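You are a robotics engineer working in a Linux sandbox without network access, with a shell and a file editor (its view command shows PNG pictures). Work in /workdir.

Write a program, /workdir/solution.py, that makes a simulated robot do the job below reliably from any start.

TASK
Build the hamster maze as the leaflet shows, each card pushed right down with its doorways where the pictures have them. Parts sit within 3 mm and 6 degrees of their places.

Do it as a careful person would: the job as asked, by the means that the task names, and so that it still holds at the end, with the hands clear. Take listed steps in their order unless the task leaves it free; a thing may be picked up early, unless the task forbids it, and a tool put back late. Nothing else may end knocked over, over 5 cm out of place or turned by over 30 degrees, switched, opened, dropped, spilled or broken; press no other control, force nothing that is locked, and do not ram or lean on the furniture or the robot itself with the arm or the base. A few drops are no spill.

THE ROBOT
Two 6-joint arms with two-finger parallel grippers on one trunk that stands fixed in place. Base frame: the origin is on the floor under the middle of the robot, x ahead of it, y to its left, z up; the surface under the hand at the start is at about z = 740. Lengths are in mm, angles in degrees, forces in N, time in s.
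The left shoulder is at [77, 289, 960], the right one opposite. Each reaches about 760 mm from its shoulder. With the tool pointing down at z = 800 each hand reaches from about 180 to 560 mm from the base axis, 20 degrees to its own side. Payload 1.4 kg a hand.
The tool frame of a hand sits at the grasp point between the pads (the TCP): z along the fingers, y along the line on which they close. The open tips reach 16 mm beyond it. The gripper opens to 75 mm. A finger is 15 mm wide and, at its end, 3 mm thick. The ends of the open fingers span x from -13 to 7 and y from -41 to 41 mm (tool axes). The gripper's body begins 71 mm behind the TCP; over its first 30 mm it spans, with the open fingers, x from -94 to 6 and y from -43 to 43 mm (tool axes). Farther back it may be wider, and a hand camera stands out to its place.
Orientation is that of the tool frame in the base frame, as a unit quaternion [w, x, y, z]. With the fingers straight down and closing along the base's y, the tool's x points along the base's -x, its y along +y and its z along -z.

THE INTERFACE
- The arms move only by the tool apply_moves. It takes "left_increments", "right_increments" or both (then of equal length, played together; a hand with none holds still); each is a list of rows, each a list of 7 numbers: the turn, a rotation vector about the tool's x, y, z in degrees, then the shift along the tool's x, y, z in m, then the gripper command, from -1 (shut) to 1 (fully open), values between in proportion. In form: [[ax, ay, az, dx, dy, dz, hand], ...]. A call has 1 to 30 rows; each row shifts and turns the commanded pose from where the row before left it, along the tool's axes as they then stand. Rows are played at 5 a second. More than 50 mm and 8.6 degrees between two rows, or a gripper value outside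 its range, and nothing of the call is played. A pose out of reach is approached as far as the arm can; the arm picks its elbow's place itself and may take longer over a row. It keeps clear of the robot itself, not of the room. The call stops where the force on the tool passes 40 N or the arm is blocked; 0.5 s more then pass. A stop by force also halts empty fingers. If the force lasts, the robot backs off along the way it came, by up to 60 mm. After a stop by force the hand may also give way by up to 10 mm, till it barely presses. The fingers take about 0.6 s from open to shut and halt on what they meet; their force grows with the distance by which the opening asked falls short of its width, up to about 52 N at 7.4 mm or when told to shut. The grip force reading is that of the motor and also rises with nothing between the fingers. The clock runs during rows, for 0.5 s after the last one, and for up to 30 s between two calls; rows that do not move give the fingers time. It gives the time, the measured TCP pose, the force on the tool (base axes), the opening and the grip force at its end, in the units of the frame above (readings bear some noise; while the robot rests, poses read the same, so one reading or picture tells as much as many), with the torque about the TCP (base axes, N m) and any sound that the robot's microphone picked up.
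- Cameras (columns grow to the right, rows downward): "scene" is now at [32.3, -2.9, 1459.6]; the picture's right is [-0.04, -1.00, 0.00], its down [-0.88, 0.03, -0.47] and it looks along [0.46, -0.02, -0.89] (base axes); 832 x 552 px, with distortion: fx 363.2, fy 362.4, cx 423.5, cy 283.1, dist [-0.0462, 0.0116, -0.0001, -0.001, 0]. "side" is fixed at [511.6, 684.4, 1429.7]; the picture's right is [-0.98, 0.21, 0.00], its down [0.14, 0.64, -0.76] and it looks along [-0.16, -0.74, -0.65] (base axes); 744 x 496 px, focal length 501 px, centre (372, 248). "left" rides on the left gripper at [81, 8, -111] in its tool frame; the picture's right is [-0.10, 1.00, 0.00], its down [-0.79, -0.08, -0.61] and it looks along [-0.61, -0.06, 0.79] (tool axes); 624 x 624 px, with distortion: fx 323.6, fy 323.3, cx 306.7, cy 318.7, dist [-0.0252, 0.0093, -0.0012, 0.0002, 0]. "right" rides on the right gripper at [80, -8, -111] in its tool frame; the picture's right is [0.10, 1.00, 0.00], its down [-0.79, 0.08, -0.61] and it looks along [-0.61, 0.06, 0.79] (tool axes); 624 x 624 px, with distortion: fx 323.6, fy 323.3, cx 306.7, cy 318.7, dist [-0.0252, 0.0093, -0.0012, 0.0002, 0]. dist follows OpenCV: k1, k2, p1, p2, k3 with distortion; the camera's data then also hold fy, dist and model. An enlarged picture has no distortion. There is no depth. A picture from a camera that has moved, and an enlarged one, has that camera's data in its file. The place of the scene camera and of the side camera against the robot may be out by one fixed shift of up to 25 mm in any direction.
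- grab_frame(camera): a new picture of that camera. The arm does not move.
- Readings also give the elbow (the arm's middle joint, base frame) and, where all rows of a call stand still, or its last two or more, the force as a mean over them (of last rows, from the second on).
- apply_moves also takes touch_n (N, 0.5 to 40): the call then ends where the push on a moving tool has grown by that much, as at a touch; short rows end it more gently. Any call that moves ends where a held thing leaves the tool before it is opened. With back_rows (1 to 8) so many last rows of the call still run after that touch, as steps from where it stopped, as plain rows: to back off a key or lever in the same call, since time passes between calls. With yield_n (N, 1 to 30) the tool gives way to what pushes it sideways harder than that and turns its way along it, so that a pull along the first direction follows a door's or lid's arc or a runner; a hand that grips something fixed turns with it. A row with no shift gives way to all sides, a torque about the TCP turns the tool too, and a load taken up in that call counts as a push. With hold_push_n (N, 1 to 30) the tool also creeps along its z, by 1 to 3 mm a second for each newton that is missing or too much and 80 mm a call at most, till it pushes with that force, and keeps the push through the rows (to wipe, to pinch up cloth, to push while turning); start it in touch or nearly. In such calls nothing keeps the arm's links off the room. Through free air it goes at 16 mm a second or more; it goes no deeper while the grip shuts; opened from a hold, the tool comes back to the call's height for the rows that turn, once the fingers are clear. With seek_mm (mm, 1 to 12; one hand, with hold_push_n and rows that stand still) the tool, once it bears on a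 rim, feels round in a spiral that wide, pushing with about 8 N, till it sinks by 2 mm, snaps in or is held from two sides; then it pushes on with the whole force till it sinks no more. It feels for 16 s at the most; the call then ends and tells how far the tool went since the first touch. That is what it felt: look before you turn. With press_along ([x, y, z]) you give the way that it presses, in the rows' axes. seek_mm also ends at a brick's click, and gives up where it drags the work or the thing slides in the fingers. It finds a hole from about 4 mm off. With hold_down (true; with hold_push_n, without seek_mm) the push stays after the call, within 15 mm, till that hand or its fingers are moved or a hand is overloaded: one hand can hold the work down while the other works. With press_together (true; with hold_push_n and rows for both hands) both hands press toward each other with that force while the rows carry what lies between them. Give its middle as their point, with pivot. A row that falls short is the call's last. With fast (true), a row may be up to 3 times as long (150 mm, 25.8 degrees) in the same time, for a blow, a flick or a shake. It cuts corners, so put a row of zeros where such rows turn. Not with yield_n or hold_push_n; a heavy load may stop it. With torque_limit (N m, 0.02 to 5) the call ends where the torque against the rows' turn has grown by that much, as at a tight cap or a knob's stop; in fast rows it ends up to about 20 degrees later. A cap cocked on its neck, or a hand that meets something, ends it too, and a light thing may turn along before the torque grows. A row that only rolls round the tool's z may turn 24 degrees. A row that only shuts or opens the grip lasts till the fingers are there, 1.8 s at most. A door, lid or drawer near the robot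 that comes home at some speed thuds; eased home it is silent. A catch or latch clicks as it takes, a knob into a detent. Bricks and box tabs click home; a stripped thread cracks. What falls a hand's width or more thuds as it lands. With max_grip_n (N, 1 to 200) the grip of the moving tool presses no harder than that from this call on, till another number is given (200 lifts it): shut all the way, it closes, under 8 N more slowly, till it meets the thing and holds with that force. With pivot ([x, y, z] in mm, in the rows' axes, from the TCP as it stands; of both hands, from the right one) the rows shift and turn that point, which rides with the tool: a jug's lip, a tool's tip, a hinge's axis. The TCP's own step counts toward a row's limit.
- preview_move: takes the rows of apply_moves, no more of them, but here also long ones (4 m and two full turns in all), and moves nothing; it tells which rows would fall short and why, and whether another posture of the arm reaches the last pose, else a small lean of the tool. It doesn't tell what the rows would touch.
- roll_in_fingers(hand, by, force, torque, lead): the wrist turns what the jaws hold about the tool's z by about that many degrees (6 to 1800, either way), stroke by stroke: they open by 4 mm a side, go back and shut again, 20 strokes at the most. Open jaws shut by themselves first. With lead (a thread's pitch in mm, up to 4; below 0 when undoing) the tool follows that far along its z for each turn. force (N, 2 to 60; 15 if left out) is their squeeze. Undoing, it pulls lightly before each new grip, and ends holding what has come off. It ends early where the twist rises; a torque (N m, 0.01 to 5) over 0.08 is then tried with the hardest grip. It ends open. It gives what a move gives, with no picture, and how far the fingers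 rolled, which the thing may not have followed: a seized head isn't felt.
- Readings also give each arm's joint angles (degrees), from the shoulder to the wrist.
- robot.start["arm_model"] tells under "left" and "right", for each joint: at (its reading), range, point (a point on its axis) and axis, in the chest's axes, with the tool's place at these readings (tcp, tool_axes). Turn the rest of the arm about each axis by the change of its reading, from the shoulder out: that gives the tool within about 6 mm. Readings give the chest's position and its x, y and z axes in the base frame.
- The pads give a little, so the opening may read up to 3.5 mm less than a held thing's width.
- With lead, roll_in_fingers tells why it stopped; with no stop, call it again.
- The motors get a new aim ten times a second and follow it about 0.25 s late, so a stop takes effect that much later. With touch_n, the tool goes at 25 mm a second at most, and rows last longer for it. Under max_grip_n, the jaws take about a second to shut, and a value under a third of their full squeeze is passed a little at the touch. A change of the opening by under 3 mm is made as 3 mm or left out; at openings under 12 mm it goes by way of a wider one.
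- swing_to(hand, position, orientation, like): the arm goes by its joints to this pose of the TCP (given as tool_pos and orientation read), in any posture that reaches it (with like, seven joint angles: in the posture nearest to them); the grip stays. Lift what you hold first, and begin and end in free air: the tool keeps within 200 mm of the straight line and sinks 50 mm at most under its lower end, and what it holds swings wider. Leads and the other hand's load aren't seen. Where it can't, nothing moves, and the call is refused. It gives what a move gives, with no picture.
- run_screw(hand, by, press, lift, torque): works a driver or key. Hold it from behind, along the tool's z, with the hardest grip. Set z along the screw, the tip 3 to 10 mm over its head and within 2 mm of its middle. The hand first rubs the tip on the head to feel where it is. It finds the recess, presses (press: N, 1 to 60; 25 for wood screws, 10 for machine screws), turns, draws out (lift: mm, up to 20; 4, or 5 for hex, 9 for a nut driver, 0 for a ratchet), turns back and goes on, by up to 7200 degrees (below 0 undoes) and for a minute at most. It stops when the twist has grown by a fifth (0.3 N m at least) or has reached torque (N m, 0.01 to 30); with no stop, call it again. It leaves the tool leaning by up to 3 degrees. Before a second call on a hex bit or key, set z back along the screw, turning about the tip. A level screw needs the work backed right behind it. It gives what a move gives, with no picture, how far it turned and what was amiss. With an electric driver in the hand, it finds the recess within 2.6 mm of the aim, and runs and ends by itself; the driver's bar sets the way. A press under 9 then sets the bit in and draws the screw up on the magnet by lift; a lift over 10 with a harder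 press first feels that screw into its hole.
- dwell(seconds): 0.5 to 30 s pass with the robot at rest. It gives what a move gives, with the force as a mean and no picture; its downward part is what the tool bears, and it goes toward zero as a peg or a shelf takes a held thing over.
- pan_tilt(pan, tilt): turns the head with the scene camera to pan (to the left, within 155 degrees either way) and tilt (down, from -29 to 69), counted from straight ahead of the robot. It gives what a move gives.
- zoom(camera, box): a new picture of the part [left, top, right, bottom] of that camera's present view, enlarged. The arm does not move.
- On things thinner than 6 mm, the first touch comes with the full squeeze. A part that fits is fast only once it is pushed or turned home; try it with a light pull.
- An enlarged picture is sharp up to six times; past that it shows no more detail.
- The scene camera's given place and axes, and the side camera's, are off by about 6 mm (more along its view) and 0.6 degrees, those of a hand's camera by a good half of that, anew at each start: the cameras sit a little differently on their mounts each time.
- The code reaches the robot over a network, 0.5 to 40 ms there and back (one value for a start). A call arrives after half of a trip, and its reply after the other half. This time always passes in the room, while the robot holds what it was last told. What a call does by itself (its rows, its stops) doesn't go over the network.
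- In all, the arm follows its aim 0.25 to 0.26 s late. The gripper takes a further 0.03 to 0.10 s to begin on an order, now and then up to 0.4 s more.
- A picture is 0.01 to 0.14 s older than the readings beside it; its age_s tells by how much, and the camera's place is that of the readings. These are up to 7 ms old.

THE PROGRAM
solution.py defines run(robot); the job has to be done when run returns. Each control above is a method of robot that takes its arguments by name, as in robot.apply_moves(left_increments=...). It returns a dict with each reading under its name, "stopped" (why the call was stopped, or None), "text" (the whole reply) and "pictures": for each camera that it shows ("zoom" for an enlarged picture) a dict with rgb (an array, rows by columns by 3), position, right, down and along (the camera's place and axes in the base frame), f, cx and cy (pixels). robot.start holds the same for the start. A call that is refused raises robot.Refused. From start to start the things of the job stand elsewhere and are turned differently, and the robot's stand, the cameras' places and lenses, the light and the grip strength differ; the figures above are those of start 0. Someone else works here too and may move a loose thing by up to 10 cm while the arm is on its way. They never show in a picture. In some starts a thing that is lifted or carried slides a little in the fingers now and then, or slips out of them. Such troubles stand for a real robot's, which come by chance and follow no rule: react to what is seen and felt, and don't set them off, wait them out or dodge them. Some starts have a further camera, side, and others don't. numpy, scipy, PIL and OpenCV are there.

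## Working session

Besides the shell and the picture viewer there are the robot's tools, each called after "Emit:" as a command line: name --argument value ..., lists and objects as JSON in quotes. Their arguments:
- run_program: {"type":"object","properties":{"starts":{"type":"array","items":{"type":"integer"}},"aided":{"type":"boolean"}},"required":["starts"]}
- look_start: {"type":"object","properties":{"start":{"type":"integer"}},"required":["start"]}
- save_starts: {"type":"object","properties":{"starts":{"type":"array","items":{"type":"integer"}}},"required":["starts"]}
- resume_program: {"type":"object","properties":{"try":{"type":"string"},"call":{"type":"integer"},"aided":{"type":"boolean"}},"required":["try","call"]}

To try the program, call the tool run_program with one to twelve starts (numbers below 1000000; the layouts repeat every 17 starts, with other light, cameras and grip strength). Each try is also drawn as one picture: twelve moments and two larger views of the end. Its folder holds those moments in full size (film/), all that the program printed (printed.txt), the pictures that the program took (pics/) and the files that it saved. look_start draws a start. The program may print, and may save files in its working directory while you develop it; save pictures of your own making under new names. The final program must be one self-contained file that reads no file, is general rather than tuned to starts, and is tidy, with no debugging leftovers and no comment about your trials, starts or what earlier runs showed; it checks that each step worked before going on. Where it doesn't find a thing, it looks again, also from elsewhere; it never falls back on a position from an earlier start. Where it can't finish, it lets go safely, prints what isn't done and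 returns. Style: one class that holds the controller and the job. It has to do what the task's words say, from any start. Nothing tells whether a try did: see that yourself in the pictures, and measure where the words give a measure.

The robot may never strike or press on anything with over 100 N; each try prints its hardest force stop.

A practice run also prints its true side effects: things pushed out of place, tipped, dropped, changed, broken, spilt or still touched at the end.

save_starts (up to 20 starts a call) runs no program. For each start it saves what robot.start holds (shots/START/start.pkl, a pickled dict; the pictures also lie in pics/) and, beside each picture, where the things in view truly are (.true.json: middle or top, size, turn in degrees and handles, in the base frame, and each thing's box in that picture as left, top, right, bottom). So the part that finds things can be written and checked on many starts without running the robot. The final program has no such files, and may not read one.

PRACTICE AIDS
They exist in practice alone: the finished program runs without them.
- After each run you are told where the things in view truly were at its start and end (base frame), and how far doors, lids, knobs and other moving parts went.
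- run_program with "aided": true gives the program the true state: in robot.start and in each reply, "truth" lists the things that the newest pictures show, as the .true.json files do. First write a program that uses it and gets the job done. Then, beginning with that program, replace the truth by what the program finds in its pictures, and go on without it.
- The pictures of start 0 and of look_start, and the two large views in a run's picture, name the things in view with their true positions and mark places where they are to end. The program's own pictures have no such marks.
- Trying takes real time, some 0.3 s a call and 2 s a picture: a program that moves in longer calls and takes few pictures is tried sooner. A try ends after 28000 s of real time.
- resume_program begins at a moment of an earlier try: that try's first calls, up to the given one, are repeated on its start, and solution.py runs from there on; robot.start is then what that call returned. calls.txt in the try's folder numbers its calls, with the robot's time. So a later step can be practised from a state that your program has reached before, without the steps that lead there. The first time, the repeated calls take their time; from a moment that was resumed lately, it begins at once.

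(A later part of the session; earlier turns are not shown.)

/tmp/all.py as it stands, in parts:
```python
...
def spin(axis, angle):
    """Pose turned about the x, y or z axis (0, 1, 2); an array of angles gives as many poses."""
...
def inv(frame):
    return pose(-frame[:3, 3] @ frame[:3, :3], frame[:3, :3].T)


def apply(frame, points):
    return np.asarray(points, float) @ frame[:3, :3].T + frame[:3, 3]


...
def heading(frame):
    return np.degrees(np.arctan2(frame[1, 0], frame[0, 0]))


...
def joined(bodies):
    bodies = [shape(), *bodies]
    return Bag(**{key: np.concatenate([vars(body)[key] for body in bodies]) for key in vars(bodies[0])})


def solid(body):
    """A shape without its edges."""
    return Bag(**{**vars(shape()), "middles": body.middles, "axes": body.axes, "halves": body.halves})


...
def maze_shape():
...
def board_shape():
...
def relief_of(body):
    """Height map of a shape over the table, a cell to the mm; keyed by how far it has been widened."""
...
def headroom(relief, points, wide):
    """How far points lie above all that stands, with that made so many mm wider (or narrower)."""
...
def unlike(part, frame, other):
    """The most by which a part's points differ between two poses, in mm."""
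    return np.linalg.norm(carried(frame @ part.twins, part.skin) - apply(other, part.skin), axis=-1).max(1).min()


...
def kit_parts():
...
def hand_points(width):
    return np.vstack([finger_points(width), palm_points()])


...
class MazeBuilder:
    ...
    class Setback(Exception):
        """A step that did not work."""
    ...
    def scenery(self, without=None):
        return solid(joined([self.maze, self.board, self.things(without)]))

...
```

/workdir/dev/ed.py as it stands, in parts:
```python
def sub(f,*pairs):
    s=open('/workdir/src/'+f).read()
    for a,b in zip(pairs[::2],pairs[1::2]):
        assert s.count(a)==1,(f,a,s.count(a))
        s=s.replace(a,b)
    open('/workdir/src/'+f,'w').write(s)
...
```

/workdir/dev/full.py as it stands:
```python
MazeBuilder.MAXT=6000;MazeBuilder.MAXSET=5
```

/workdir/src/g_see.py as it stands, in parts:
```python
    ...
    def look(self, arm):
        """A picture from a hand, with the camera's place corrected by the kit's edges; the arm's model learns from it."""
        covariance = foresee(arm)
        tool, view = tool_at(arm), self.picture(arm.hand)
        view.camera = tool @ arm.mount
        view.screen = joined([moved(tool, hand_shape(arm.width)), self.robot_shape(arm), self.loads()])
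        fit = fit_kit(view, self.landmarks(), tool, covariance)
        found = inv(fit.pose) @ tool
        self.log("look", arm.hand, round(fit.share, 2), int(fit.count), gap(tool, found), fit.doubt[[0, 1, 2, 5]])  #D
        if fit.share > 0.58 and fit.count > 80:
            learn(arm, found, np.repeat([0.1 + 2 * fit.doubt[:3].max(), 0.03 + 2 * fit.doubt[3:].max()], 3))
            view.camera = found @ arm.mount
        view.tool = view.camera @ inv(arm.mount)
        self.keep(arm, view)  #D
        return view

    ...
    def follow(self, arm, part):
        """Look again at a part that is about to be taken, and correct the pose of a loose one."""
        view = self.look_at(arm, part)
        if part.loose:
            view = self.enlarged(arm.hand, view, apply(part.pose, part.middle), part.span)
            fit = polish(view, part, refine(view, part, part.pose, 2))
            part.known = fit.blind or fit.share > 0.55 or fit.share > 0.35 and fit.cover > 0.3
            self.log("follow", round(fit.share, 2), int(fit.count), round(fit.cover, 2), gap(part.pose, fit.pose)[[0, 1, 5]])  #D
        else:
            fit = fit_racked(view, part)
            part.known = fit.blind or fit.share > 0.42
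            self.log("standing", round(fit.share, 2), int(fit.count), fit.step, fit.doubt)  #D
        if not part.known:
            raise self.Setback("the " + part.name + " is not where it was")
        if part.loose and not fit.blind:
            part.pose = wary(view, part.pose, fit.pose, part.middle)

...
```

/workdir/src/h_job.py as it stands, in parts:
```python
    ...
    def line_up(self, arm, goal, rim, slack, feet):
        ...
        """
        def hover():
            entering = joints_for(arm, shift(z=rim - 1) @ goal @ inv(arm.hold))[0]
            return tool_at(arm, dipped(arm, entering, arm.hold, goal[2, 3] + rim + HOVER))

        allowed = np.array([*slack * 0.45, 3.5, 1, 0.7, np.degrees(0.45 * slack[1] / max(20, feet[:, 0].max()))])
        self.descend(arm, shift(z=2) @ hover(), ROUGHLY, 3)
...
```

```bash
cd /workdir; ./L 67 | awk '$1<=400 || $1=="STOPPED"' | grep -v -E ' (route|down) ' | cut -c1-210 | head -230
```

```text
 4 mount left 0.98 [2.08 -2.18 2.88 0.08 0.01 0.13]
 8 mount right 0.97 [-1.87 -2.25 -0.06 -0.1 0.33 -0.08]
 11 kit 0.84 [414.61 165.24 766.56] [0.12 0.45 -0.14]
 11 leaflet 0.98 [204.56 3.86 -16.98] -3.23
 12 look left 0.83 663 [6.33 5.37 -11.11 0.29 -2.16 -0.88] [0.33 0.27 0.33 0.03]
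 13 look right 0.83 665 [6.46 3.03 -13.66 -0.1 -4.02 -4.62] [0.49 0.35 0.61 0.04]
 20 overview 0.82 [0.04 0.05 -0.08 -0.06 0.01 -0.03]
 21 sighting purple cup [-152 408 9] 1.01 [-152.77 409.86 -6.]
 21 sighting right hurdle [-6 356 9] 1.08 [-9.74 356.12 9.]
 21 sighting left hurdle [54 162 9] 1.01 [48.18 157.04 9.]
 26 look left 0.83 869 [2.16 -0.19 3.32 0.83 -0.21 -0.26] [0.27 0.15 0.31 0.03]
 27 examine purple cup [-152.77 409.86 -6.] 0.83 85 0.86 [-153.3 409.64 -6.] [0. 0. 1.] [(0.99, 0), (0.61, 88), (0.58, 180), (0.54, 136)]
 27 study [0.99 0.61 0.58 0.54]
 27 PICK purple cup left 10.2 width 30.5 span 30.5 gape 22 [-0.44 0.47 -0.77] [-146.83 402.66 10.9]
 32 look left 0.82 62 [-1.16 -0.93 -4.62 1.01 0.13 -0.68] [0.62 1.03 0.92 0.44]
 33 follow 0.71 58 0.37 [-2.09 1.63 -0.22]
 38 look left 0.78 73 [-0.45 0.46 -4.9 0.99 0.07 -0.59] [0.76 1. 0.75 0.43]
 39 follow 0.63 51 0.51 [-1.78 -1.14 0.04]
 44 look left 0.8 74 [1.11 1.01 -5.31 0.8 0.32 -0.56] [1.15 1.2 0.69 0.53]
 45 follow 0.53 42 0.39 [-0.39 -0.8 0.53]
 47 at grasp [0.03 -0.34 -0.16 0.49 0.13 -0.42]
 48 width 29.4
 49 look left 0.8 74 [1.4 0.71 -5.48 0.75 0.41 -0.69] [1.23 1.23 0.72 0.55]
 49 TRUE purple treat cup [-155. 413. -6.] yaw -31.0 tilt 0 foot -17.0
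 50 gripped 0.45 30 [-1.35 -0.71 0.07 -1.56 -0.59 0.13] [0.58 0.75 0.27 0.51 0.49 3.87] [0.7 -1.27 -0.1 0.6 -1.54 -0.29]
 50 gripped 0.46 30 [-0.14 0.65 0.12 0.41 -1.9 -0.01] [0.67 0.79 0.28 0.55 0.61 4.] [0.52 -0.04 -0.04 -0.99 -1. 0.79]
 50 gripped 0.38 24 [-0.61 0.43 0.18 -1.38 -1.5 0.01] [0.66 0.75 0.28 0.62 0.61 4.] [0.96 0.01 -0.06 0.5 -2.03 -0.44]
 53 look left 0.78 73 [0.56 -0.42 -6.95 1.8 0.25 -0.71] [0.71 1.01 0.81 0.41]
 53 held 0.39 33 [0. -0.02 0.03 0.01 -0. 0.01] slid 0.47 37 [-0.03 -2.13 2.2] 5.2 
 53 TRUE held minus est [-3.7 5.11 -0.17] tilt 0 est 2.36
 53 PLACE 4.7 [62. -93. 6.] [0. 0. 1.] True
 57 look left 0.82 658 [4.53 -6.75 -1.35 0.36 -0.02 -0.] [0.1 0.06 0.06 0.04]
 60 look right 0.84 674 [2.19 -2.18 9.11 0.24 -0.25 0.2] [0.23 0.18 0.24 0.03]
 61 side view right 0.91 393 [0.22 0.24 0.03 -0.05 0.07 0.01] [0.1 0.36 0.21]
 61 closely 0.26 36 [0.12 0.02 -0.38 -0. -0.21 -0.01] slid 0.48 80 [-7.1 2.08 -3.99] 35.14 SLID
 61 held 0.66 58 [0. 0.06 -0.03 -0.13 0. -0.04] slid 0.65 57 [-0. -0.29 0.83] 0.64 
 61 TRUE held minus est [-3.4 2.44 -0.74] tilt 3 est 3.87
 66 look left 0.84 654 [0.35 0.05 -0.28 -0.09 -0.02 0.09] [0.05 0.04 0.04 0.04]
 66 held 0.73 65 [0. -0.05 0.07 -0.02 0. 0.03] slid 0.73 64 [0.02 -0.28 0.95] 0.66 
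 66 TRUE held minus est [-1.63 2.11 1.13] tilt 4 est 0.8
 66 hover [-2.13 -0. 2.55 -2.13 -0. 2.55] 8.32
 69 look left 0.85 642 [0.21 -0.02 -0.01 -0.02 0.03 0.06] [0.05 0.04 0.04 0.04]
 69 held 0.74 65 [0. -0.07 0.02 0.02 0. 0.05] slid 0.71 63 [0.02 -0.35 0.97] 0.66 
 69 TRUE held minus est [-1.77 2.69 0.54] tilt 4 est 0.59
 69 hover [0.03 0.16 2.55 0.03 0.16 2.55] 3.94
 73 IN purple cup True
 84 look left 0.87 1098 [0.72 0.31 0.51 0.02 -0.08 -0.14] [0.07 0.06 0.06 0.02]
 84 TRUE purple treat cup [61. -91. 19.] yaw 151.0 tilt 8 foot 5.0
 85 examine purple cup [62. -93. 17.] 0.84 87 0.7 [60.67 -90.98 19.2] [0.08 -0.11 0.99] [(0.85, 8), (0.65, 88), (0.59, 173), (0.52, 88)]
 85 study [0.85 0.65 0.59 0.52]
 85 placed False 1.3 [-2.18 3.25 2.3]
 85 PICK purple cup left 11.1 width 30.5 span 30.5 gape 12 [0.48 -0.48 -0.74] [55.78 -86.26 32.71]
 89 look left 0.85 807 [-0.11 -0.4 0.3 0.06 -0. 0.09] [0.07 0.05 0.04 0.04]
 90 follow 0.82 78 0.98 [0.67 0.18 0.23]
 95 look left 0.83 661 [-0.18 0.38 -0.4 -0.08 -0.04 -0.02] [0.05 0.04 0.04 0.04]
 96 follow 0.64 62 0.96 [-1.82 -0.03 0.91]
 99 look left 0.83 447 [-0.09 0.1 -0.24 0.08 -0.33 -0.03] [0.04 0.04 0.05 0.06]
 100 follow 0.41 34 0.99 [7.1 -0.77 -0.98]
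 108 at grasp [0.03 -1.59 -1.29 -0.93 1.64 0.23]
 109 width 29.7
 110 look left 0.84 359 [0.35 0.44 -0.31 -0.03 0.11 -0.02] [0.06 0.04 0.05 0.11]
 111 gripped 0.19 12 [-0.13 -0.51 0.13 -1.45 -0.85 -0.13] [0.84 0.91 0.31 1.9 1.71 3.99] [-0.37 0.33 0.19 -0.36 1.63 0.23]
 111 gripped 0.19 11 [-0.01 -0.69 0.31 -2.42 -2.26 -0.18] [0.83 0.84 0.31 1.84 1.98 3.97] [-0.71 0.27 0.4 -0.68 3.31 -0.]
 111 gripped 0.22 13 [-0.03 -0.81 0.36 -1.9 -3.08 -0.12] [0.81 0.84 0.32 2. 1.97 3.99] [-0.72 0.45 0.45 -0.53 3.51 -0.65]
 114 look left 0.84 780 [0.02 -0.07 0.17 0.07 0.09 0.03] [0.07 0.05 0.04 0.04]
 115 gripped 0.28 23 [0.06 -0.72 0.42 -3.73 -3.17 -0.34] [0.76 0.79 0.26 0.81 1.34 3.91] [-1.06 0.3 0.58 -0.46 4.89 0.07]
 115 gripped 0.26 20 [0.12 -0.79 0.43 -3.43 -3.24 -0.22] [0.73 0.86 0.3 1.68 1.48 3.95] [-1. 0.23 0.57 -0.73 4.72 -0.03]
 115 gripped 0.25 20 [0.18 -0.53 0.3 -4.78 -2.25 -0.06] [0.72 0.89 0.24 0.88 0.98 3.92] [-1.18 -0.49 0.51 -2.25 4.99 1.31]
 116 look left 0.85 787 [-0.06 0.03 0. 0.03 0.01 0.01] [0.07 0.05 0.04 0.04]
 116 held 0.28 23 [0. -0.03 -1.01 -0.01 -0. 0.01] slid 0.86 57 [0. -3.94 8.07] 8.96 SLID
 116 TRUE held minus est [0.75 -0.93 -1.02] tilt 8 est 3.77
 116 PLACE 7.1 [62. -93. 6.] [0. 0. 1.] True
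 119 look left 0.85 792 [0.02 -0.06 -0.06 0.03 0.04 -0.01] [0.07 0.05 0.04 0.04]
 122 look right 0.87 1310 [-0.1 -0.88 -0. 0.1 0.05 -0.09] [0.16 0.14 0.17 0.02]
 123 side view right 0.91 313 [0.39 0.63 -0.5 -0.04 0.1 0.03] [0.12 0.5 0.31]
 123 closely 0.69 87 [-0.56 -0.02 0.02 0.02 0.4 0.01] slid 0.83 80 [-1.83 -0.32 4.63] 7.99 
 123 held 0.83 55 [0. -0.03 -0.03 0.06 -0. 0.01] slid 0.84 56 [0.02 -0.24 0.88] 0.73 
 123 TRUE held minus est [0.83 0.1 -0.7] tilt 5 est 0.59
 128 look left 0.82 375 [-0.49 0.46 -0.33 -0.09 -0.06 -0.04] [0.05 0.04 0.05 0.1]
 128 held 0.77 50 [0. 0.05 -0.16 -0.03 -0. -0.02] slid 0.76 50 [0.02 -0.16 0.11] 0.1 
 128 TRUE held minus est [1. -0.05 -1.38] tilt 4 est 0.59
 128 hover [-0.74 1.08 2.55 -0.74 1.08 2.55] 6.78
 135 look left 0.85 353 [-0.28 -0.34 -0.62 0.05 -0.06 -0.02] [0.06 0.04 0.05 0.11]
 136 look right 0.88 1313 [-1.38 -0.18 -0.05 0. -0.03 -0.23] [0.16 0.17 0.18 0.02]
 137 side view right 0.87 332 [0.48 0.53 -0.5 0.01 0.13 0.13] [0.09 0.29 0.19]
 137 closely 0.59 32 [0. -0.04 -0.67 0.01 -0. 0.01] slid 0.7 16 [0.28 -0.36 6.81] 11.24 
 137 held 0.6 39 [0. -0.02 0.32 0.08 -0. 0.01] slid 0.57 37 [0. 0.42 -0.96] 0.69 
 137 TRUE held minus est [0.33 -0.46 -0.91] tilt 7 est 0.58
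 137 CAUGHT [1.73 0.86 2.79 1.73 0.86 2.79]
 144 look left 0.83 388 [0.43 0.02 -0.04 0.04 0.06 0.05] [0.05 0.04 0.05 0.1]
 144 held 0.62 41 [0. 0.06 -0.15 -0.01 0. -0.02] slid 0.61 40 [0.01 -0.16 0.26] 0.22 
 144 TRUE held minus est [1.15 -0.04 -1.66] tilt 7 est 0.83
 144 hover [-0.88 1.02 2.55 -0.88 1.02 2.55] 7.17
 151 look left 0.83 347 [-0.67 0.09 -0.07 -0.06 -0.08 0.06] [0.06 0.04 0.05 0.11]
 152 look right 0.87 1301 [-1.43 -0.16 0.18 -0.03 -0.05 -0.26] [0.16 0.17 0.17 0.02]
 153 side view right 0.87 334 [0.5 0.25 -0.41 -0.05 0.12 0.13] [0.08 0.3 0.19]
 153 closely 0.6 39 [0. -0.03 0.16 0.1 -0. 0.01] slid 0.79 20 [-0.28 0.2 7.77] 12.82 
 153 held 0.63 37 [0. -0.01 -0.06 0.07 -0. 0.] slid 0.56 37 [-0. -0.73 1.42] 1.96 
 153 TRUE held minus est [0.54 0.01 -1.12] tilt 7 est 0.11
 153 CAUGHT [-0.49 0.99 2.97 -0.49 0.99 2.97]
 160 look left 0.83 390 [0.23 -0.37 0.09 0.04 0.04 0.05] [0.05 0.04 0.05 0.1]
 160 held 0.65 43 [0. 0.06 -0.04 0.04 0. -0.02] slid 0.68 45 [0.01 -0.05 0.24] 0.2 
 160 TRUE held minus est [0.96 -0.09 -1.1] tilt 6 est 1.1
 160 hover [-0.59 -1.06 2.55 -0.59 -1.06 2.55] 8.61
 169 look left 0.84 349 [-0.72 0.04 -0.18 -0.02 -0.08 0.07] [0.06 0.05 0.05 0.11]
 170 look right 0.87 1308 [-1.47 -0.1 0.37 -0.1 -0.06 -0.29] [0.16 0.16 0.17 0.02]
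 171 side view right 0.86 343 [0.47 -0.08 -0.21 -0.1 0.12 0.16] [0.08 0.29 0.18]
 171 closely 0.52 31 [0. -0.04 -0.22 0.02 -0. 0.01] slid 0.69 17 [0.32 0.12 9.35] 15.33 
 171 held 0.56 37 [0. -0.01 0.09 0.01 -0. 0.] slid 0.62 41 [0. 0.27 -0.78] 0.63 
 171 TRUE held minus est [0.98 -0.44 -1.2] tilt 7 est 0.1
 171 CAUGHT [-0.36 -1.12 3.03 -0.36 -1.12 3.03]
 178 look left 0.83 389 [1.02 0.03 -0.24 0.06 0.08 -0.] [0.05 0.04 0.05 0.1]
 178 held 0.57 38 [0. 0.06 0.08 -0.01 0. -0.02] slid 0.61 41 [0.01 0.07 0.16] 0.13 
 178 TRUE held minus est [1.11 -0.21 -1.59] tilt 7 est 0.77
 178 hover [-0.86 -0.81 2.55 -0.86 -0.81 2.55] 6.2
 185 look left 0.84 345 [-0.65 0.11 -0.07 -0.02 -0.09 0.02] [0.06 0.05 0.05 0.11]
 186 look right 0.87 1312 [-1.27 -0. 0.42 -0.13 -0.06 -0.25] [0.16 0.17 0.17 0.02]
 187 side view right 0.84 317 [0.48 -0.26 -0.11 -0.13 0.12 0.16] [0.08 0.29 0.19]
 187 closely 0.57 37 [0. -0.05 -0.39 -0.03 0. 0.02] slid 0.6 40 [0.02 0.62 -2.29] 5.38 
 187 held 0.58 38 [0. -0.02 -0.02 -0.03 0. 0.01] slid 0.58 38 [0.02 1. -2.3] 3.06 
 187 TRUE held minus est [1.21 -0.04 -1.48] tilt 7 est 0.14
 187 CAUGHT [1.83 -0.83 3.32 1.83 -0.83 3.32]
 194 look left 0.83 385 [0.32 0.37 -0.07 0.03 0.05 -0.04] [0.06 0.05 0.05 0.11]
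 194 held 0.67 44 [0. 0.08 0.47 -0. 0. -0.03] slid 0.59 39 [0.02 0.43 0.38] 0.28 
 194 TRUE held minus est [0.45 -0.74 -1.26] tilt 7 est 0.6
 194 hover [-1.44 -0.05 2.55 -1.44 -0.05 2.55] 5.76
 201 look left 0.85 346 [-0.62 -0.05 -0.41 0.06 -0.11 0.] [0.06 0.05 0.05 0.12]
 202 look right 0.86 1293 [-1.11 0.13 0.5 -0.14 -0.04 -0.25] [0.16 0.17 0.17 0.02]
 203 side view right 0.85 343 [0.58 -0.19 -0.2 -0.14 0.11 0.16] [0.08 0.3 0.19]
 203 closely 0.65 35 [0. 0.03 -0.91 -0.02 0. -0.01] slid 0.66 15 [0.33 0. 5.8] 12.0 
 203 held 0.68 45 [-0. 0.02 -0.05 -0.02 0. -0.01] slid 0.61 39 [0.02 0.97 -2.41] 3.08 
 203 TRUE held minus est [0.92 -0.1 -2.25] tilt 9 est 0.15
 203 CAUGHT [-2.86 0.15 4.04 -2.86 0.15 4.04]
 210 look left 0.83 401 [0.2 -0.2 -0.02 0.08 0. 0.03] [0.05 0.04 0.05 0.1]
 210 held 0.57 37 [0. 0.04 0.39 0.01 -0. -0.01] slid 0.56 37 [0.01 0.39 -0.83] 0.75 
 210 TRUE held minus est [1. 0.21 -2.26] tilt 8 est 1.03
 210 hover [-0.81 0.11 2.55 -0.81 0.11 2.55] 9.74
 217 look left 0.84 349 [-0.41 0.05 -0.23 0.03 -0.11 0.03] [0.06 0.04 0.05 0.11]
 218 look right 0.87 1308 [-0.98 0.19 0.53 -0.18 -0.04 -0.22] [0.16 0.16 0.17 0.02]
 219 side view right 0.83 307 [0.62 -0.26 -0.19 -0.16 0.13 0.17] [0.09 0.3 0.2]
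 219 closely 0.58 37 [0. -0. -0.36 0.02 -0. 0.] slid 0.53 16 [-0.31 0.15 9.5] 17.51 
 219 held 0.58 37 [0. -0. -0.01 0.02 -0. 0.] slid 0.48 31 [0.02 1.46 -3.72] 4.47 
 219 TRUE held minus est [1.05 -0.15 -2.18] tilt 9 est 0.05
 219 CAUGHT [-0.19 1.47 4.06 -0.19 1.47 4.06]
 230 look left 0.83 384 [0.61 0.22 0.07 -0.03 0.02 0.03] [0.05 0.04 0.05 0.11]
 230 held 0.63 41 [0. 0.06 0.17 -0. -0. -0.02] slid 0.59 38 [0.01 0.18 -0.08] 0.05 
 230 TRUE held minus est [0.45 0.14 -2.12] tilt 8 est 0.9
 230 hover [-0.81 0.58 2.55 -0.81 0.58 2.55] 6.68
 237 look left 0.84 346 [-0.58 0.04 -0.39 -0.03 -0.04 0.1] [0.06 0.05 0.05 0.11]
 238 look right 0.88 1320 [-0.89 0.34 0.64 -0.2 -0.03 -0.23] [0.17 0.16 0.17 0.02]
 239 side view right 0.84 326 [0.59 -0.27 -0.17 -0.15 0.13 0.18] [0.08 0.3 0.19]
 239 closely 0.69 44 [0. 0.02 -0.28 -0.03 -0. -0.01] slid 0.71 45 [0.02 -0.57 0.85] 1.69 
 239 held 0.73 46 [0. 0.02 -0.02 -0.03 0. -0.01] slid 0.69 43 [0.02 -0.33 0.95] 0.98 
 239 TRUE held minus est [0.36 -0.7 -2.28] tilt 9 est 0.44
 239 CAUGHT [-0.06 -0.41 4.1 -0.06 -0.41 4.1]
 247 look left 0.92 720 [0.48 -0.88 -0.41 0.35 -0.14 0.23] [0.11 0.08 0.13 0.03]
 247 held 0.51 32 [0.01 -0.01 -1.01 0.01 0. -0.02] slid 0.59 31 [-0.04 -3.1 1.28] 1.59 
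 247 TRUE held minus est [1.57 -2.19 -1.66] tilt 96 est 87.56
 252 look left 0.97 489 [0.28 -0.05 0.33 0.08 -0.06 0.04] [0.11 0.09 0.14 0.04]
 252 held 0.54 34 [0.01 0.04 -0.84 -0.02 0. 0.04] slid 0.78 36 [0.08 -2.07 2.15] 2.36 
 252 TRUE held minus est [1.25 -2.19 -2.63] tilt 96 est 87.71
 263 SETBACK the purple cup has not gone into its seat
 270 look left 0.84 1219 [0.51 0.6 -0.01 0.16 -0.04 -0.07] [0.08 0.07 0.12 0.02]
 270 TRUE purple treat cup [-71. 320. 15.] yaw -123.0 tilt 88 foot -3.0
 271 examine purple cup [-70. 330. 15.14] 0.92 92 0.98 [-71.57 320.6 15.14] [-0.72 0.69 0.03] [(1.11, 88), (0.7, 88), (0.53, 88), (0.52, 131)]
 271 study [1.11 0.7 0.53 0.52]
 271 PICK purple cup left 9.8 width 30.5 span 30.5 gape 22 [0.58 -0.29 -0.76] [-81.87 327.48 23.83]
 276 look left 0.87 763 [0.58 -0.24 0.03 0.13 -0.04 0.03] [0.09 0.07 0.13 0.03]
 277 follow 0.86 65 1.0 [0.04 -0.13 0.01]
 280 look left 0.9 632 [-0.1 -0.14 -0.25 0.13 -0. -0.11] [0.07 0.06 0.13 0.03]
 281 follow 0.78 60 1.0 [0.02 -0.06 -0.]
 288 look left 0.92 494 [0.22 -0.06 0.08 0.09 -0.04 -0.03] [0.06 0.06 0.13 0.03]
 289 follow 0.73 57 1.0 [0. -0.01 0.]
 293 at grasp [0.47 0.77 -0.14 -0.32 0.14 -0.3]
 294 width 30.2
 295 look left 0.91 488 [0.19 -0.02 0.05 0.02 -0.01 -0.01] [0.06 0.06 0.13 0.03]
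 295 TRUE purple treat cup [-71. 321. 15.] yaw -127.0 tilt 88 foot -4.0
 296 gripped 0.67 47 [0.11 -0.61 -0.15 -0.7 -0.51 -3.22] [0.18 0.15 0.35 2.12 2.13 0.48] [0.07 0.27 -0.47 1.89 -1.66 -2.19]
 296 gripped 0.67 47 [0.11 -0.61 -0.15 -0.7 -0.52 -3.21] [0.18 0.15 0.35 2.12 2.13 0.48] [0.07 0.28 -0.47 1.92 -1.66 -2.17]
 296 gripped 0.67 47 [0.11 -0.6 -0.15 -0.7 -0.51 -3.18] [0.18 0.15 0.35 2.12 2.13 0.48] [0.07 0.28 -0.47 1.95 -1.65 -2.14]
 299 look left 0.88 702 [0.06 -0.09 0.04 0.09 -0.04 0.01] [0.08 0.07 0.13 0.03]
 299 held 0.71 50 [-0. -0.06 1.04 0.02 -0. 0.04] slid 0.67 46 [0.09 1.7 1.11] 1.06 
 299 TRUE held minus est [0.4 -0.05 1.09] tilt 88 est 88.87
 299 PLACE 7.2 [62. -93. 6.] [0. 0. 1.] True
 303 look left 0.84 784 [-0.11 -0.26 -0.34 -0.08 -0.07 -0.07] [0.08 0.05 0.04 0.04]
 306 look right 0.88 1316 [3.28 -0.3 -0.83 0.3 0.12 0.57] [0.17 0.15 0.18 0.02]
 307 side view right 0.88 332 [1. 0.54 -0.65 -0.06 0.23 0.11] [0.13 0.51 0.32]
 307 closely 0.41 54 [0.37 -0.04 -0.06 0.04 -1.23 0.03] slid 0.57 73 [2.24 1.14 -0.1] 9.87 SLID
 307 held 0.4 28 [-0. 0.03 -1.25 -0.04 0. -0.01] slid 0.65 46 [0. -2.28 -0.74] 2.73 SLID
 307 TRUE held minus est [0.48 -1.35 -2.39] tilt 1 est 0.98
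 312 look left 0.83 415 [0.2 -0.01 -0.36 -0.01 0.05 0.04] [0.05 0.04 0.05 0.09]
 312 held 0.48 32 [0. -0.07 0.04 0.11 0. 0.02] slid 0.8 53 [0.01 0.41 3.53] 3.9 SLID
 312 TRUE held minus est [1.68 -1.62 -0.32] tilt 1 est 2.79
 312 hover [-2.56 -0.52 2.55 -2.56 -0.52 2.55] 7.78
 317 look left 0.84 396 [-0.26 0.2 -0.18 -0.06 0.06 0.06] [0.05 0.04 0.05 0.1]
 317 held 0.76 49 [0. 0.01 -0.01 0.01 0. -0.] slid 0.74 48 [0.02 0.11 -0.29] 0.4 
 317 TRUE held minus est [2.29 -1.51 0.27] tilt 4 est 1.0
 317 hover [-0.61 0.47 2.55 -0.61 0.47 2.55] 7.15
 326 look left 0.83 332 [-0.03 -0.41 -0.31 0.2 0.01 0.06] [0.06 0.04 0.05 0.12]
 329 look right 0.86 1142 [1.98 0.53 -0.05 0.02 0.03 0.34] [0.17 0.19 0.22 0.03]
 330 side view right 0.78 218 [0.01 -0.12 0.07 0.01 0.09 0.09] [0.1 0.49 0.27]
 330 closely 0.19 9 [-0. -0.01 -0.78 0. -0. 0.] slid 0.59 31 [0.01 -2.39 8.24] 14.8 SLID
 330 held 0.57 30 [0. -0.03 0.09 -0.05 0. 0.01] slid 0.63 33 [0. 1.25 1.08] 3.24 
 330 TRUE held minus est [0.48 -0.72 -0.07] tilt 12 est 6.85
 330 CAUGHT [1.43 1.08 3.11 1.43 1.08 3.11]
 337 look left 0.83 391 [-0.04 0.28 -0.55 -0.06 0.1 0.07] [0.06 0.04 0.05 0.12]
 337 held 0.34 18 [-0. -0.04 0.32 0.04 -0. 0.01] slid 0.48 25 [0.01 -0.18 6.47] 4.12 
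 337 TRUE held minus est [0.08 -0.22 -0.53] tilt 8 est 0.16
 337 hover [-3.12 0.68 2.55 -3.12 0.68 2.55] 8.96
 350 look left 0.84 385 [-1.49 2.24 -1.65 -0.29 -0.05 -0.25] [0.06 0.04 0.05 0.12]
 350 held 0.32 16 [0. -0.04 0.27 0.02 0. 0.01] slid 0.51 27 [0.02 0.04 6.02] 4.31 SLID
 350 TRUE held minus est [1.13 -0.87 0.31] tilt 8 est 5.57
 350 hover [-5.21 2.61 2.55 -5.21 2.61 2.55] 8.72
STOPPED 351 stopped (left hand): the force on the tool passed its limit at 55 N (the readings are from after the stop); the commanded pose is now the measured one
 351 SHORT left stopped (left hand): the force on the tool passed its limit at 55 N (the readings are from after the stop); the commanded pose is now the measured one []
 354 look left 0.83 387 [0.01 0.29 0.22 0.07 -0.03 -0.11] [0.06 0.04 0.04 0.12]
 354 held 0.61 32 [0. -0.07 -0.11 0.1 0. 0.01] slid 0.58 31 [0.01 -0.14 0.35] 0.23 
 354 TRUE held minus est [1.35 -1.41 0.01] tilt 7 est 4.63
 354 hover [-7.41 3.72 2.55 -7.41 3.72 2.55] 13.5
STOPPED 355 stopped (left hand): the force on the tool passed its limit at 48 N (the readings are from after the stop); the commanded pose is now the measured one
 355 SHORT left stopped (left hand): the force on the tool passed its limit at 48 N (the readings are from after the stop); the commanded pose is now the measured one []
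 364 look left 0.83 378 [-1.01 1.42 -0.54 -0.3 -0.03 -0.09] [0.07 0.05 0.04 0.12]
 365 look right 0.85 1136 [-0.47 -0.09 -0.49 0.06 -0.06 0.04] [0.17 0.19 0.22 0.03]
 366 side view right 0.89 171 [0.91 0.5 -0.83 -0.21 0.15 0.19] [0.22 0.84 0.47]
 366 closely 0.62 61 [-1.06 -0. -0.41 0.32 0.2 -0.01] slid 0.64 62 [-1.15 -0.49 0.42] 0.43 
 366 held 0.59 33 [0. -0.11 0.05 0.09 0. 0.03] slid 0.55 31 [0. 0.08 0.77] 0.68 
 366 TRUE held minus est [0.57 -0.3 -0.47] tilt 4 est 1.57
 366 CAUGHT [-2.21 6.4 26.31 -2.21 6.4 26.31]
STOPPED 375 stopped in row 7 (left hand): the force on the tool passed its limit at 42 N (the readings are from after the stop); the commanded pose is now the measured one
 375 SHORT left stopped in row 7 (left hand): the force on the tool passed its limit at 42 N (the readings are from after the stop); the commanded pose is now the measured one []
```

```bash
cd /workdir; ./L 67 | awk '($1>=364 && $1<=470) || $1=="STOPPED"' | grep -v -E ' (route|down) ' | cut -c1-210 | head -60; cat dev/v.py; cat dev/t82.py; cat dev/ed.py
```

```text
STOPPED 351 stopped (left hand): the force on the tool passed its limit at 55 N (the readings are from after the stop); the commanded pose is now the measured one
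STOPPED 355 stopped (left hand): the force on the tool passed its limit at 48 N (the readings are from after the stop); the commanded pose is now the measured one
 364 look left 0.83 378 [-1.01 1.42 -0.54 -0.3 -0.03 -0.09] [0.07 0.05 0.04 0.12]
 365 look right 0.85 1136 [-0.47 -0.09 -0.49 0.06 -0.06 0.04] [0.17 0.19 0.22 0.03]
 366 side view right 0.89 171 [0.91 0.5 -0.83 -0.21 0.15 0.19] [0.22 0.84 0.47]
 366 closely 0.62 61 [-1.06 -0. -0.41 0.32 0.2 -0.01] slid 0.64 62 [-1.15 -0.49 0.42] 0.43 
 366 held 0.59 33 [0. -0.11 0.05 0.09 0. 0.03] slid 0.55 31 [0. 0.08 0.77] 0.68 
 366 TRUE held minus est [0.57 -0.3 -0.47] tilt 4 est 1.57
 366 CAUGHT [-2.21 6.4 26.31 -2.21 6.4 26.31]
STOPPED 375 stopped in row 7 (left hand): the force on the tool passed its limit at 42 N (the readings are from after the stop); the commanded pose is now the measured one
 375 SHORT left stopped in row 7 (left hand): the force on the tool passed its limit at 42 N (the readings are from after the stop); the commanded pose is now the measured one []
STOPPED 378 stopped in row 8 (left hand): the force on the tool passed its limit at 40 N (the readings are from after the stop); the commanded pose is now the measured one
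 378 SHORT left stopped in row 8 (left hand): the force on the tool passed its limit at 40 N (the readings are from after the stop); the commanded pose is now the measured one []
 380 SETBACK the left hand has met something on its way down
 382 PLACE 20.7 [-64.2 320.92 14.2] [-0.53 0.83 0.2] False
 388 look left 0.81 341 [-0.6 -0.46 -0.3 -0.07 -0.07 -0.] [0.17 0.06 0.2 0.03]
 388 held 0.5 28 [0. -0.07 0.32 0.04 0. -0.08] slid 0.63 34 [-0.03 -1.12 -6.7] 6.76 
 388 TRUE held minus est [-0.04 -0.96 -0.61] tilt 80 est 78.22
 393 look left 0.91 279 [0.24 -0.45 -0.51 0.03 0.26 0.01] [0.14 0.03 0.18 0.04]
 393 held 0.67 38 [0. -0. 0.34 0.02 0. -0.1] slid 0.7 40 [0.05 0.3 0.5] 0.48 
 393 TRUE held minus est [-0.62 -0.21 -0.78] tilt 80 est 78.94
 405 look left 0.87 1287 [0.99 0.3 0.59 0.24 0.12 0.02] [0.1 0.07 0.12 0.02]
 405 TRUE purple treat cup [-69. 331. 15.] yaw -135.0 tilt 88 foot -3.0
 406 examine right hurdle [-9.74 356.12 9.] 0.96 133 1.0 [-10.4 356.2 9.] [0. 0. 1.] [(1.18, 0), (0.94, 180), (0.6, 90), (0.59, 90)]
 406 study [1.18 0.94 0.6 0.59]
 406 PICK right hurdle left 3.7 width 12 span 12 gape 22 [0.25 -0.23 -0.94] [-19.35 364.48 23.44]
 410 look left 0.85 1278 [0.12 -0.14 0.16 0.2 0.13 0.07] [0.09 0.07 0.12 0.02]
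 411 follow 0.94 159 1.0 [0.17 0.06 -0.07]
 416 look left 0.89 1007 [0.6 0.44 -0.04 0.02 0.07 0.02] [0.08 0.08 0.13 0.02]
 417 follow 0.94 154 1.0 [-0.11 0.09 -0.01]
 426 look left 0.85 729 [0.01 -0.05 -0.3 -0.04 -0.06 0.02] [0.07 0.08 0.11 0.02]
 427 follow 0.92 155 1.0 [0.33 0.06 0.19]
 435 at grasp [-0.26 0.03 1. 0.38 -0.41 -0.07]
 436 width 11.1
 437 look left 0.87 741 [-0.05 -0.09 -0.31 -0.01 -0.07 0.01] [0.07 0.07 0.1 0.02]
 438 gripped 0.89 80 [-0.13 0.03 0.04 0.29 -0.34 -0.03] [0.38 0.38 0.33 0.41 0.45 0.21] [-0.11 0.17 0.07 0.41 0.06 -0.19]
 438 gripped 0.89 80 [-0.13 0.03 0.04 0.16 -0.22 -0.02] [0.38 0.38 0.33 0.41 0.45 0.21] [-0.11 0.17 0.07 0.41 0.06 -0.19]
 438 gripped 0.88 81 [-0.1 0.01 0.03 0.03 -0.14 0.03] [0.36 0.36 0.32 0.4 0.45 0.22] [-0.09 0.18 0.04 0.46 0.09 -0.17]
 441 look left 0.88 1203 [0.36 -0.04 0.26 0.1 0. 0.05] [0.08 0.07 0.11 0.02]
 441 held 0.88 80 [0. 0. -0.21 -0.1 -0. 0.09] slid 0.89 81 [0.02 -0.23 0.03] 0.03 
 441 TRUE held minus est [0.17 -0.47 0.21] tilt 1 est 0.36
 441 PLACE 1.0 [0. -93. 6.] [0. 0. 1.] True
 445 look left 0.8 861 [0.88 -0.78 -0.14 -0.06 0.08 -0.01] [0.09 0.06 0.06 0.03]
 448 overview 0.85 [0.45 -0.3 0.01 0.09 0.03 0.01]
 449 side view scene 0.83 586 [1.73 0.05 -2.1 0.14 -0.08 -0.01] [0.16 0.05 0.31]
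 449 closely 0.82 142 [-0.02 -0.03 0.32 0.04 0.49 0.19] slid 0.81 142 [-0.07 0.41 0.7] 0.46 
 449 held 0.83 74 [-0. 0.05 -1.2 -0.03 -0. -0.06] slid 0.83 72 [0.01 -0.31 -1.62] 2.01 
 449 TRUE held minus est [0.19 -0.33 -1.52] tilt 1 est 0.75
 454 look left 0.8 424 [0.46 -0.58 -0.2 0.05 0.09 -0.07] [0.08 0.05 0.05 0.07]
 454 held 0.82 73 [0. 0.04 0.53 -0.05 0. -0.1] slid 0.84 74 [0.02 0.99 -0.62] 1.05 
 454 TRUE held minus est [0.86 -0.76 -0.51] tilt 1 est 0.77
 454 hover [-0.39 -2.89 2.57 -0.43 -2.69 2.53] 6.96
 459 look left 0.81 433 [-0.14 0.05 -0.36 -0.04 0.04 0.05] [0.08 0.05 0.05 0.07]
 459 held 0.83 75 [0. 0.01 0.08 -0.08 0. -0.03] slid 0.81 73 [0.02 0.47 -0.65] 0.91 
 459 TRUE held minus est [0.97 -0.37 -0.64] tilt 1 est 1.43
 459 hover [0.01 -0.09 2.42 -0.07 0.29 2.68] 6.99
 463 IN right hurdle True
# usage: v.py start n1 n2 ... : overlays of looks at those call numbers
import sys;A=sys.argv[1:]
exec(open('/workdir/dev/lib.py').read())
run=sorted(glob.glob('/workdir/runs/*_start'+A[0]))[-1] if not A[0].startswith('runs') else A[0]
K,T=pickle.load(open(run+'/log.pkl','rb'));fs=sorted(f for f in glob.glob(run+'/pics/*.png') if '/000_' not in f);parts=kit_parts();ims=[]
for a in A[1:]:
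    n,*z=a.split(':');k=min(K,key=lambda k:abs(k['n']-int(n)));v=make_view(loadpic(fs[k['pic']-1]));v.camera=k['camera'];zoom=float(z[0]) if z else 1
    if len(z)>1: im=cv2.resize(v.rgb[:,:,::-1].astype(np.uint8),None,fx=zoom,fy=zoom,interpolation=cv2.INTER_CUBIC)
    else:
      im=overlay(v,joined([maze_shape(),board_shape()]),np.eye(4),k=zoom,col=(255,255,0))
      for i,(p,P) in enumerate(zip(parts,k['poses'])):
        if i==k['held']: P=k['tool']@k['hold']
        if P is not None and (p.loose or i==k['held']): overlay(v,p.shape,P,im,(0,255,0),zoom)
    c=np.clip((project(v,apply(k['tool'],[0,0,12]))*zoom).astype(int),312,np.array(im.shape[1::-1])-312);im=im[c[1]-312:c[1]+312,c[0]-312:c[0]+312].copy()
    cv2.putText(im,str(k['n']),(5,25),0,.8,(0,0,255),2);ims.append(im)
sheet(ims,min(3,len(ims)),w=520 if len(ims)>2 else None)
exec(open('/workdir/dev/lib.py').read())
ims=[]
for a in sys.argv[1:]:
    s,n=a.split(':');n=int(n);R=Run(s);v=R.view(n,0);part=v.parts[0]
    nxt=[q for q in R.K if q['n']>n][0];P=nxt['poses'][0] if nxt['poses'][0] is not None else v.k['tool']@nxt['hold']
    k=70/(15*scale_at(v,P[:3,3]));ims+=[crop(v,part.shape,P,part.middle,k*1.4,200,a)]
    print(a,unit(apply(P,part.middle)-v.camera[:3,3]),size(apply(P,part.middle)-v.camera[:3,3]),P[:3,3])
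sheet(ims,4)
def sub(f,*pairs):
    s=open('/workdir/src/'+f).read()
    for a,b in zip(pairs[::2],pairs[1::2]):
        assert s.count(a)==1,(f,a,s.count(a))
        s=s.replace(a,b)
    open('/workdir/src/'+f,'w').write(s)
def cut(f,a,b,new):
    s=open('/workdir/src/'+f).read();i=s.index(a);j=s.index(b,i) if b else len(s);open('/workdir/src/'+f,'w').write(s[:i]+new+s[j:])
```

```bash
cd /workdir; cat dev/lib.py | head -60; cat > dev/t90.py <<'E'
exec(open('/workdir/dev/lib.py').read())
run=sorted(glob.glob('/workdir/runs/*_start67'))[-1]
K,T=pickle.load(open(run+'/log.pkl','rb'));parts=kit_parts()
relief=relief_of(solid(joined([maze_shape(),board_shape()])))
for k in K:
    if 295<k['n']<380 and k['hand']=='left' and k['hold'] is not None:
        pts=apply(k['tool'],hand_points(k['width']))
        P=k['tool']@k['hold']
        # hand at seat with same yaw
        G=parts[0].goal@spin(2,heading(P));t=G@inv(k['hold'])
        print(k['n'],'now room',[round(float(headroom(relief,pts,w).min()),1) for w in (0,2,5)],'at seat',[round(float(headroom(relief,apply(t,hand_points(k['width']+2)),w).min()),1) for w in (0,1,2,5)],t[:3,2].round(2),pts[headroom(relief,pts,2).argmin()].round(),(P[:3,3]-G[:3,3]).round(1))
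E
python3 dev/t90.py
```

```text
import glob,pickle,json,time,sys
_s=''.join(open(_f).read() for _f in sorted(glob.glob('/workdir/src/[a-y]*_*.py')));open('/tmp/all.py','w').write(_s);exec(compile(_s,'/tmp/all.py','exec'))
np.set_printoptions(precision=2,suppress=True,linewidth=190)
def loadpic(path):
    path=path.replace('.png','').replace('.json','')
    d=json.load(open(path+'.json'));d['rgb']=cv2.imread(path+'.png')[:,:,::-1].copy()
    return d
LAY=[(373,-40),(373,60),(473,10),(423,10),(373,-40),(473,60),(473,110),(423,10),(373,60),(523,-40),(373,110),(473,-40),(373,160),(423,60),(423,110),(423,160),(423,160)]
def overlay(view,body,frame,im=None,col=(255,0,255),k=1):
    if im is None: im=cv2.resize(view.rgb[:,:,::-1].astype(np.uint8),None,fx=k,fy=k,interpolation=cv2.INTER_CUBIC)
    P,T=in_sight(view,body,frame,9999)
    if len(P):
      for a,b in zip(project(view,apply(frame,P-T*.7)),project(view,apply(frame,P+T*.7))): cv2.line(im,tuple((((a+.5)*k-.5)*16).astype(int)),tuple((((b+.5)*k-.5)*16).astype(int)),col,1,16,4)
    return im
def sheet(ims,n,path='/tmp/a.png',w=None):
    if w: ims=[cv2.resize(i,(w,round(w*ims[0].shape[0]/ims[0].shape[1])),interpolation=cv2.INTER_AREA) for i in ims]
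    ims=list(ims)+[np.zeros_like(ims[0])]*(-len(ims)%n)
    cv2.imwrite(path,np.vstack([np.hstack(ims[i:i+n]) for i in range(0,len(ims),n)]))
def rpose(r,h):
    q=r[h+'_orientation'];return pose(r[h+'_tool_pos'],Rotation.from_quat([*q[1:],q[0]]).as_matrix())
def fullkit():
    L=[maze_shape(),board_shape()]
    for y,d in((190,(-93,31,93)),(252,(-93,-31,93))): L.append(moved(shift(15,y),card_shape(121,56,d,(-62,0,62))))
    for y,d in((-180,(-62,)),(-232,(-62,62)),(-284,(0,62))): L.append(moved(shift(35,y),card_shape(90,56,d,(),(-31,31))))
    for x in(0,75): L.append(moved(shift(x,-345)@spin(2,-90),card_shape(24,76)))
    L.append(moved(shift(100,345)@spin(2,-90),flag_shape()))
    return joined(L)
def coarse(v,K,F,pivot):
    eye=v.camera
    g=np.arange(-7.5,7.6,1.25)
    tr=[eye@nudge(np.array([0,0,0,a,b,c]))@inv(eye)@F for a in g for b in g for c in np.arange(-6,6.1,2)]
    rk=rank_poses(v,K,F,tr,5);best=None;used=[]
    for T in rk:
        if any(np.abs(gap(T,U)[3:]).max()<1.5 for U in used): continue
        used.append(T)
        f=fit_edges([v],K,T,[15,15,15,3,3,3],[14,10,7,5,3,2,2],apply(inv(F),pivot),700)
        if best is None or f.share>best.share: best=f;best.n=len(used)
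        if len(used)>=5 or best.share>.6: break
    return best
def load_data(run):
    D=pickle.load(open(run+'/data.pkl','rb'));fs=sorted(f for f in glob.glob(run+'/pics/*.png') if '/000_' not in f)
    n=int(run.split('start')[1]);cx,cy=LAY[n%17]
    for t in D['things']: t['p']=np.array(t['centre'])-[cx,cy,757]
    for v in D['views']:
        v['file']=fs[v['pic']-1]
    D['n']=n;D['room']=Bag(**D['room']);return D
def data_view(v):
    w=make_view(loadpic(v['file']));w.camera=v['camera'];w.screen=Bag(**v['screen']);return w
DATA=sorted(glob.glob('/workdir/runs/01[34]_start*'))
class Run:
    def __init__(s,name):
        s.dir=sorted(glob.glob('/workdir/runs/*_start'+name))[-1] if not name.startswith('runs') else '/workdir/'+name
        s.K,s.T=pickle.load(open(s.dir+'/log.pkl','rb'))[:2];fs=sorted(f for f in glob.glob(s.dir+'/pics/*.png') if '/000_' not in f)
        s.files=dict(zip([int(l.split()[0]) for l in open(s.dir+'/calls.txt') if l.split()[-1] in('grab_frame','zoom')],fs))
    def view(s,n,without=None):
        """the picture of call n (look or hand zoom) with corrected camera; screen = hand + scenery"""
        n=min(s.files,key=lambda m:abs(m-n));k=[k for k in s.K if k['n']<=n][-1];base=make_view(loadpic(s.files[k['n']]));v=make_view(loadpic(s.files[n]))
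        v.camera=k['camera']@inv(base.given)@v.given;v.k=k;parts=kit_parts();v.parts=parts;v.n=n
        v.scen=solid(joined([maze_shape(),board_shape()]+[moved(P,p.shape) for i,(p,P) in enumerate(zip(parts,k['poses'])) if P is not None and i!=without and i!=k['held']]))
        v.screen=joined([moved(k['tool'],hand_shape(k['width'])),v.scen]);return v
299 now room [39.3, 39.3, 39.3] at seat [-31.4, -33.5, -33.5, -35.7] [ 0.56  0.55 -0.62] [-87. 316.  39.] [-125.1  405.8   43.7]
303 now room [78.1, 78.1, 78.1] at seat [3.8, 3.8, 3.8, 3.8] [ 0.53 -0.58 -0.62] [ 73. -79.  88.] [ 1.1  1.  74.1]
312 now room [14.9, 14.9, 14.9] at seat [2.6, 2.6, 2.6, 2.6] [ 0.52 -0.57 -0.63] [ 75. -83.  24.] [ 2.  -0.9 12.2]
317 now room [8.7, 8.7, 8.7] at seat [0.0, 0.0, 0.0, 0.0] [ 0.56 -0.59 -0.58] [-34.  22.  15.] [ 2.9 -0.5 10.7]
326 now room [-1.8, -1.8, -1.8] at seat [-0.0, -0.0, -0.0, -0.0] [ 0.55 -0.6  -0.58] [-31.  22.   4.] [ 4.  -2.7  1.8]
337 now room [-10.2, -10.2, -10.2] at seat [-22.7, -22.7, -22.7, -22.7] [ 0.62 -0.64 -0.46] [-32.  20.  -4.] [ 1.9  1.2 12.5]
350 now room [-10.6, -10.6, -10.6] at seat [-22.7, -22.7, -22.7, -22.7] [ 0.62 -0.63 -0.46] [-32.  21.  -5.] [ 3.7  3.1 13.5]
354 now room [-10.0, -10.0, -10.0] at seat [-37.0, -37.0, -37.0, -37.0] [ 0.66 -0.66 -0.36] [-31.  20.  -4.] [ 2.9  5.8 16.9]
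364 now room [-8.8, -8.8, -8.8] at seat [-37.1, -37.1, -37.1, -37.1] [ 0.67 -0.65 -0.36] [-31.  20.  -3.] [ 2.6  7.1 26.1]
```

```bash
cd /workdir; cp -r src src_ctx12; cat > /tmp/e.py <<'E'
exec(open('dev/ed.py').read())
sub('g_see.py',"if fit.share > 0.58 and fit.count > 80:","if fit.share > 0.58 and fit.count > 80 or fit.share > 0.72 and fit.count > 45:",
"""        if part.loose and not fit.blind:
            part.pose""","""        if part.loose and not fit.blind and (fit.share > 0.55 or unlike(part, fit.pose, part.pose) < 4):
            part.pose""")
sub('h_job.py','''        def hover():
            entering =''','''        def hover():
            room = headroom(relief_of(self.scenery()), apply(goal @ inv(arm.hold), hand_points(arm.width)), 0).min()
            if arm.held and arm.held.loose and room < -1:
                raise self.Setback("the " + arm.held.name + " has turned too far in the fingers")
            entering =''')
E
python3 /tmp/e.py; python3 dev/mk.py dev/full.py; awk 'length>130' src/*.py | grep -v '#D$'; free -m
```

```text
2084 lines
               total        used        free      shared  buff/cache   available
Mem:            3984         376        3461          13         388        3607
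Swap:              0           0           0
```

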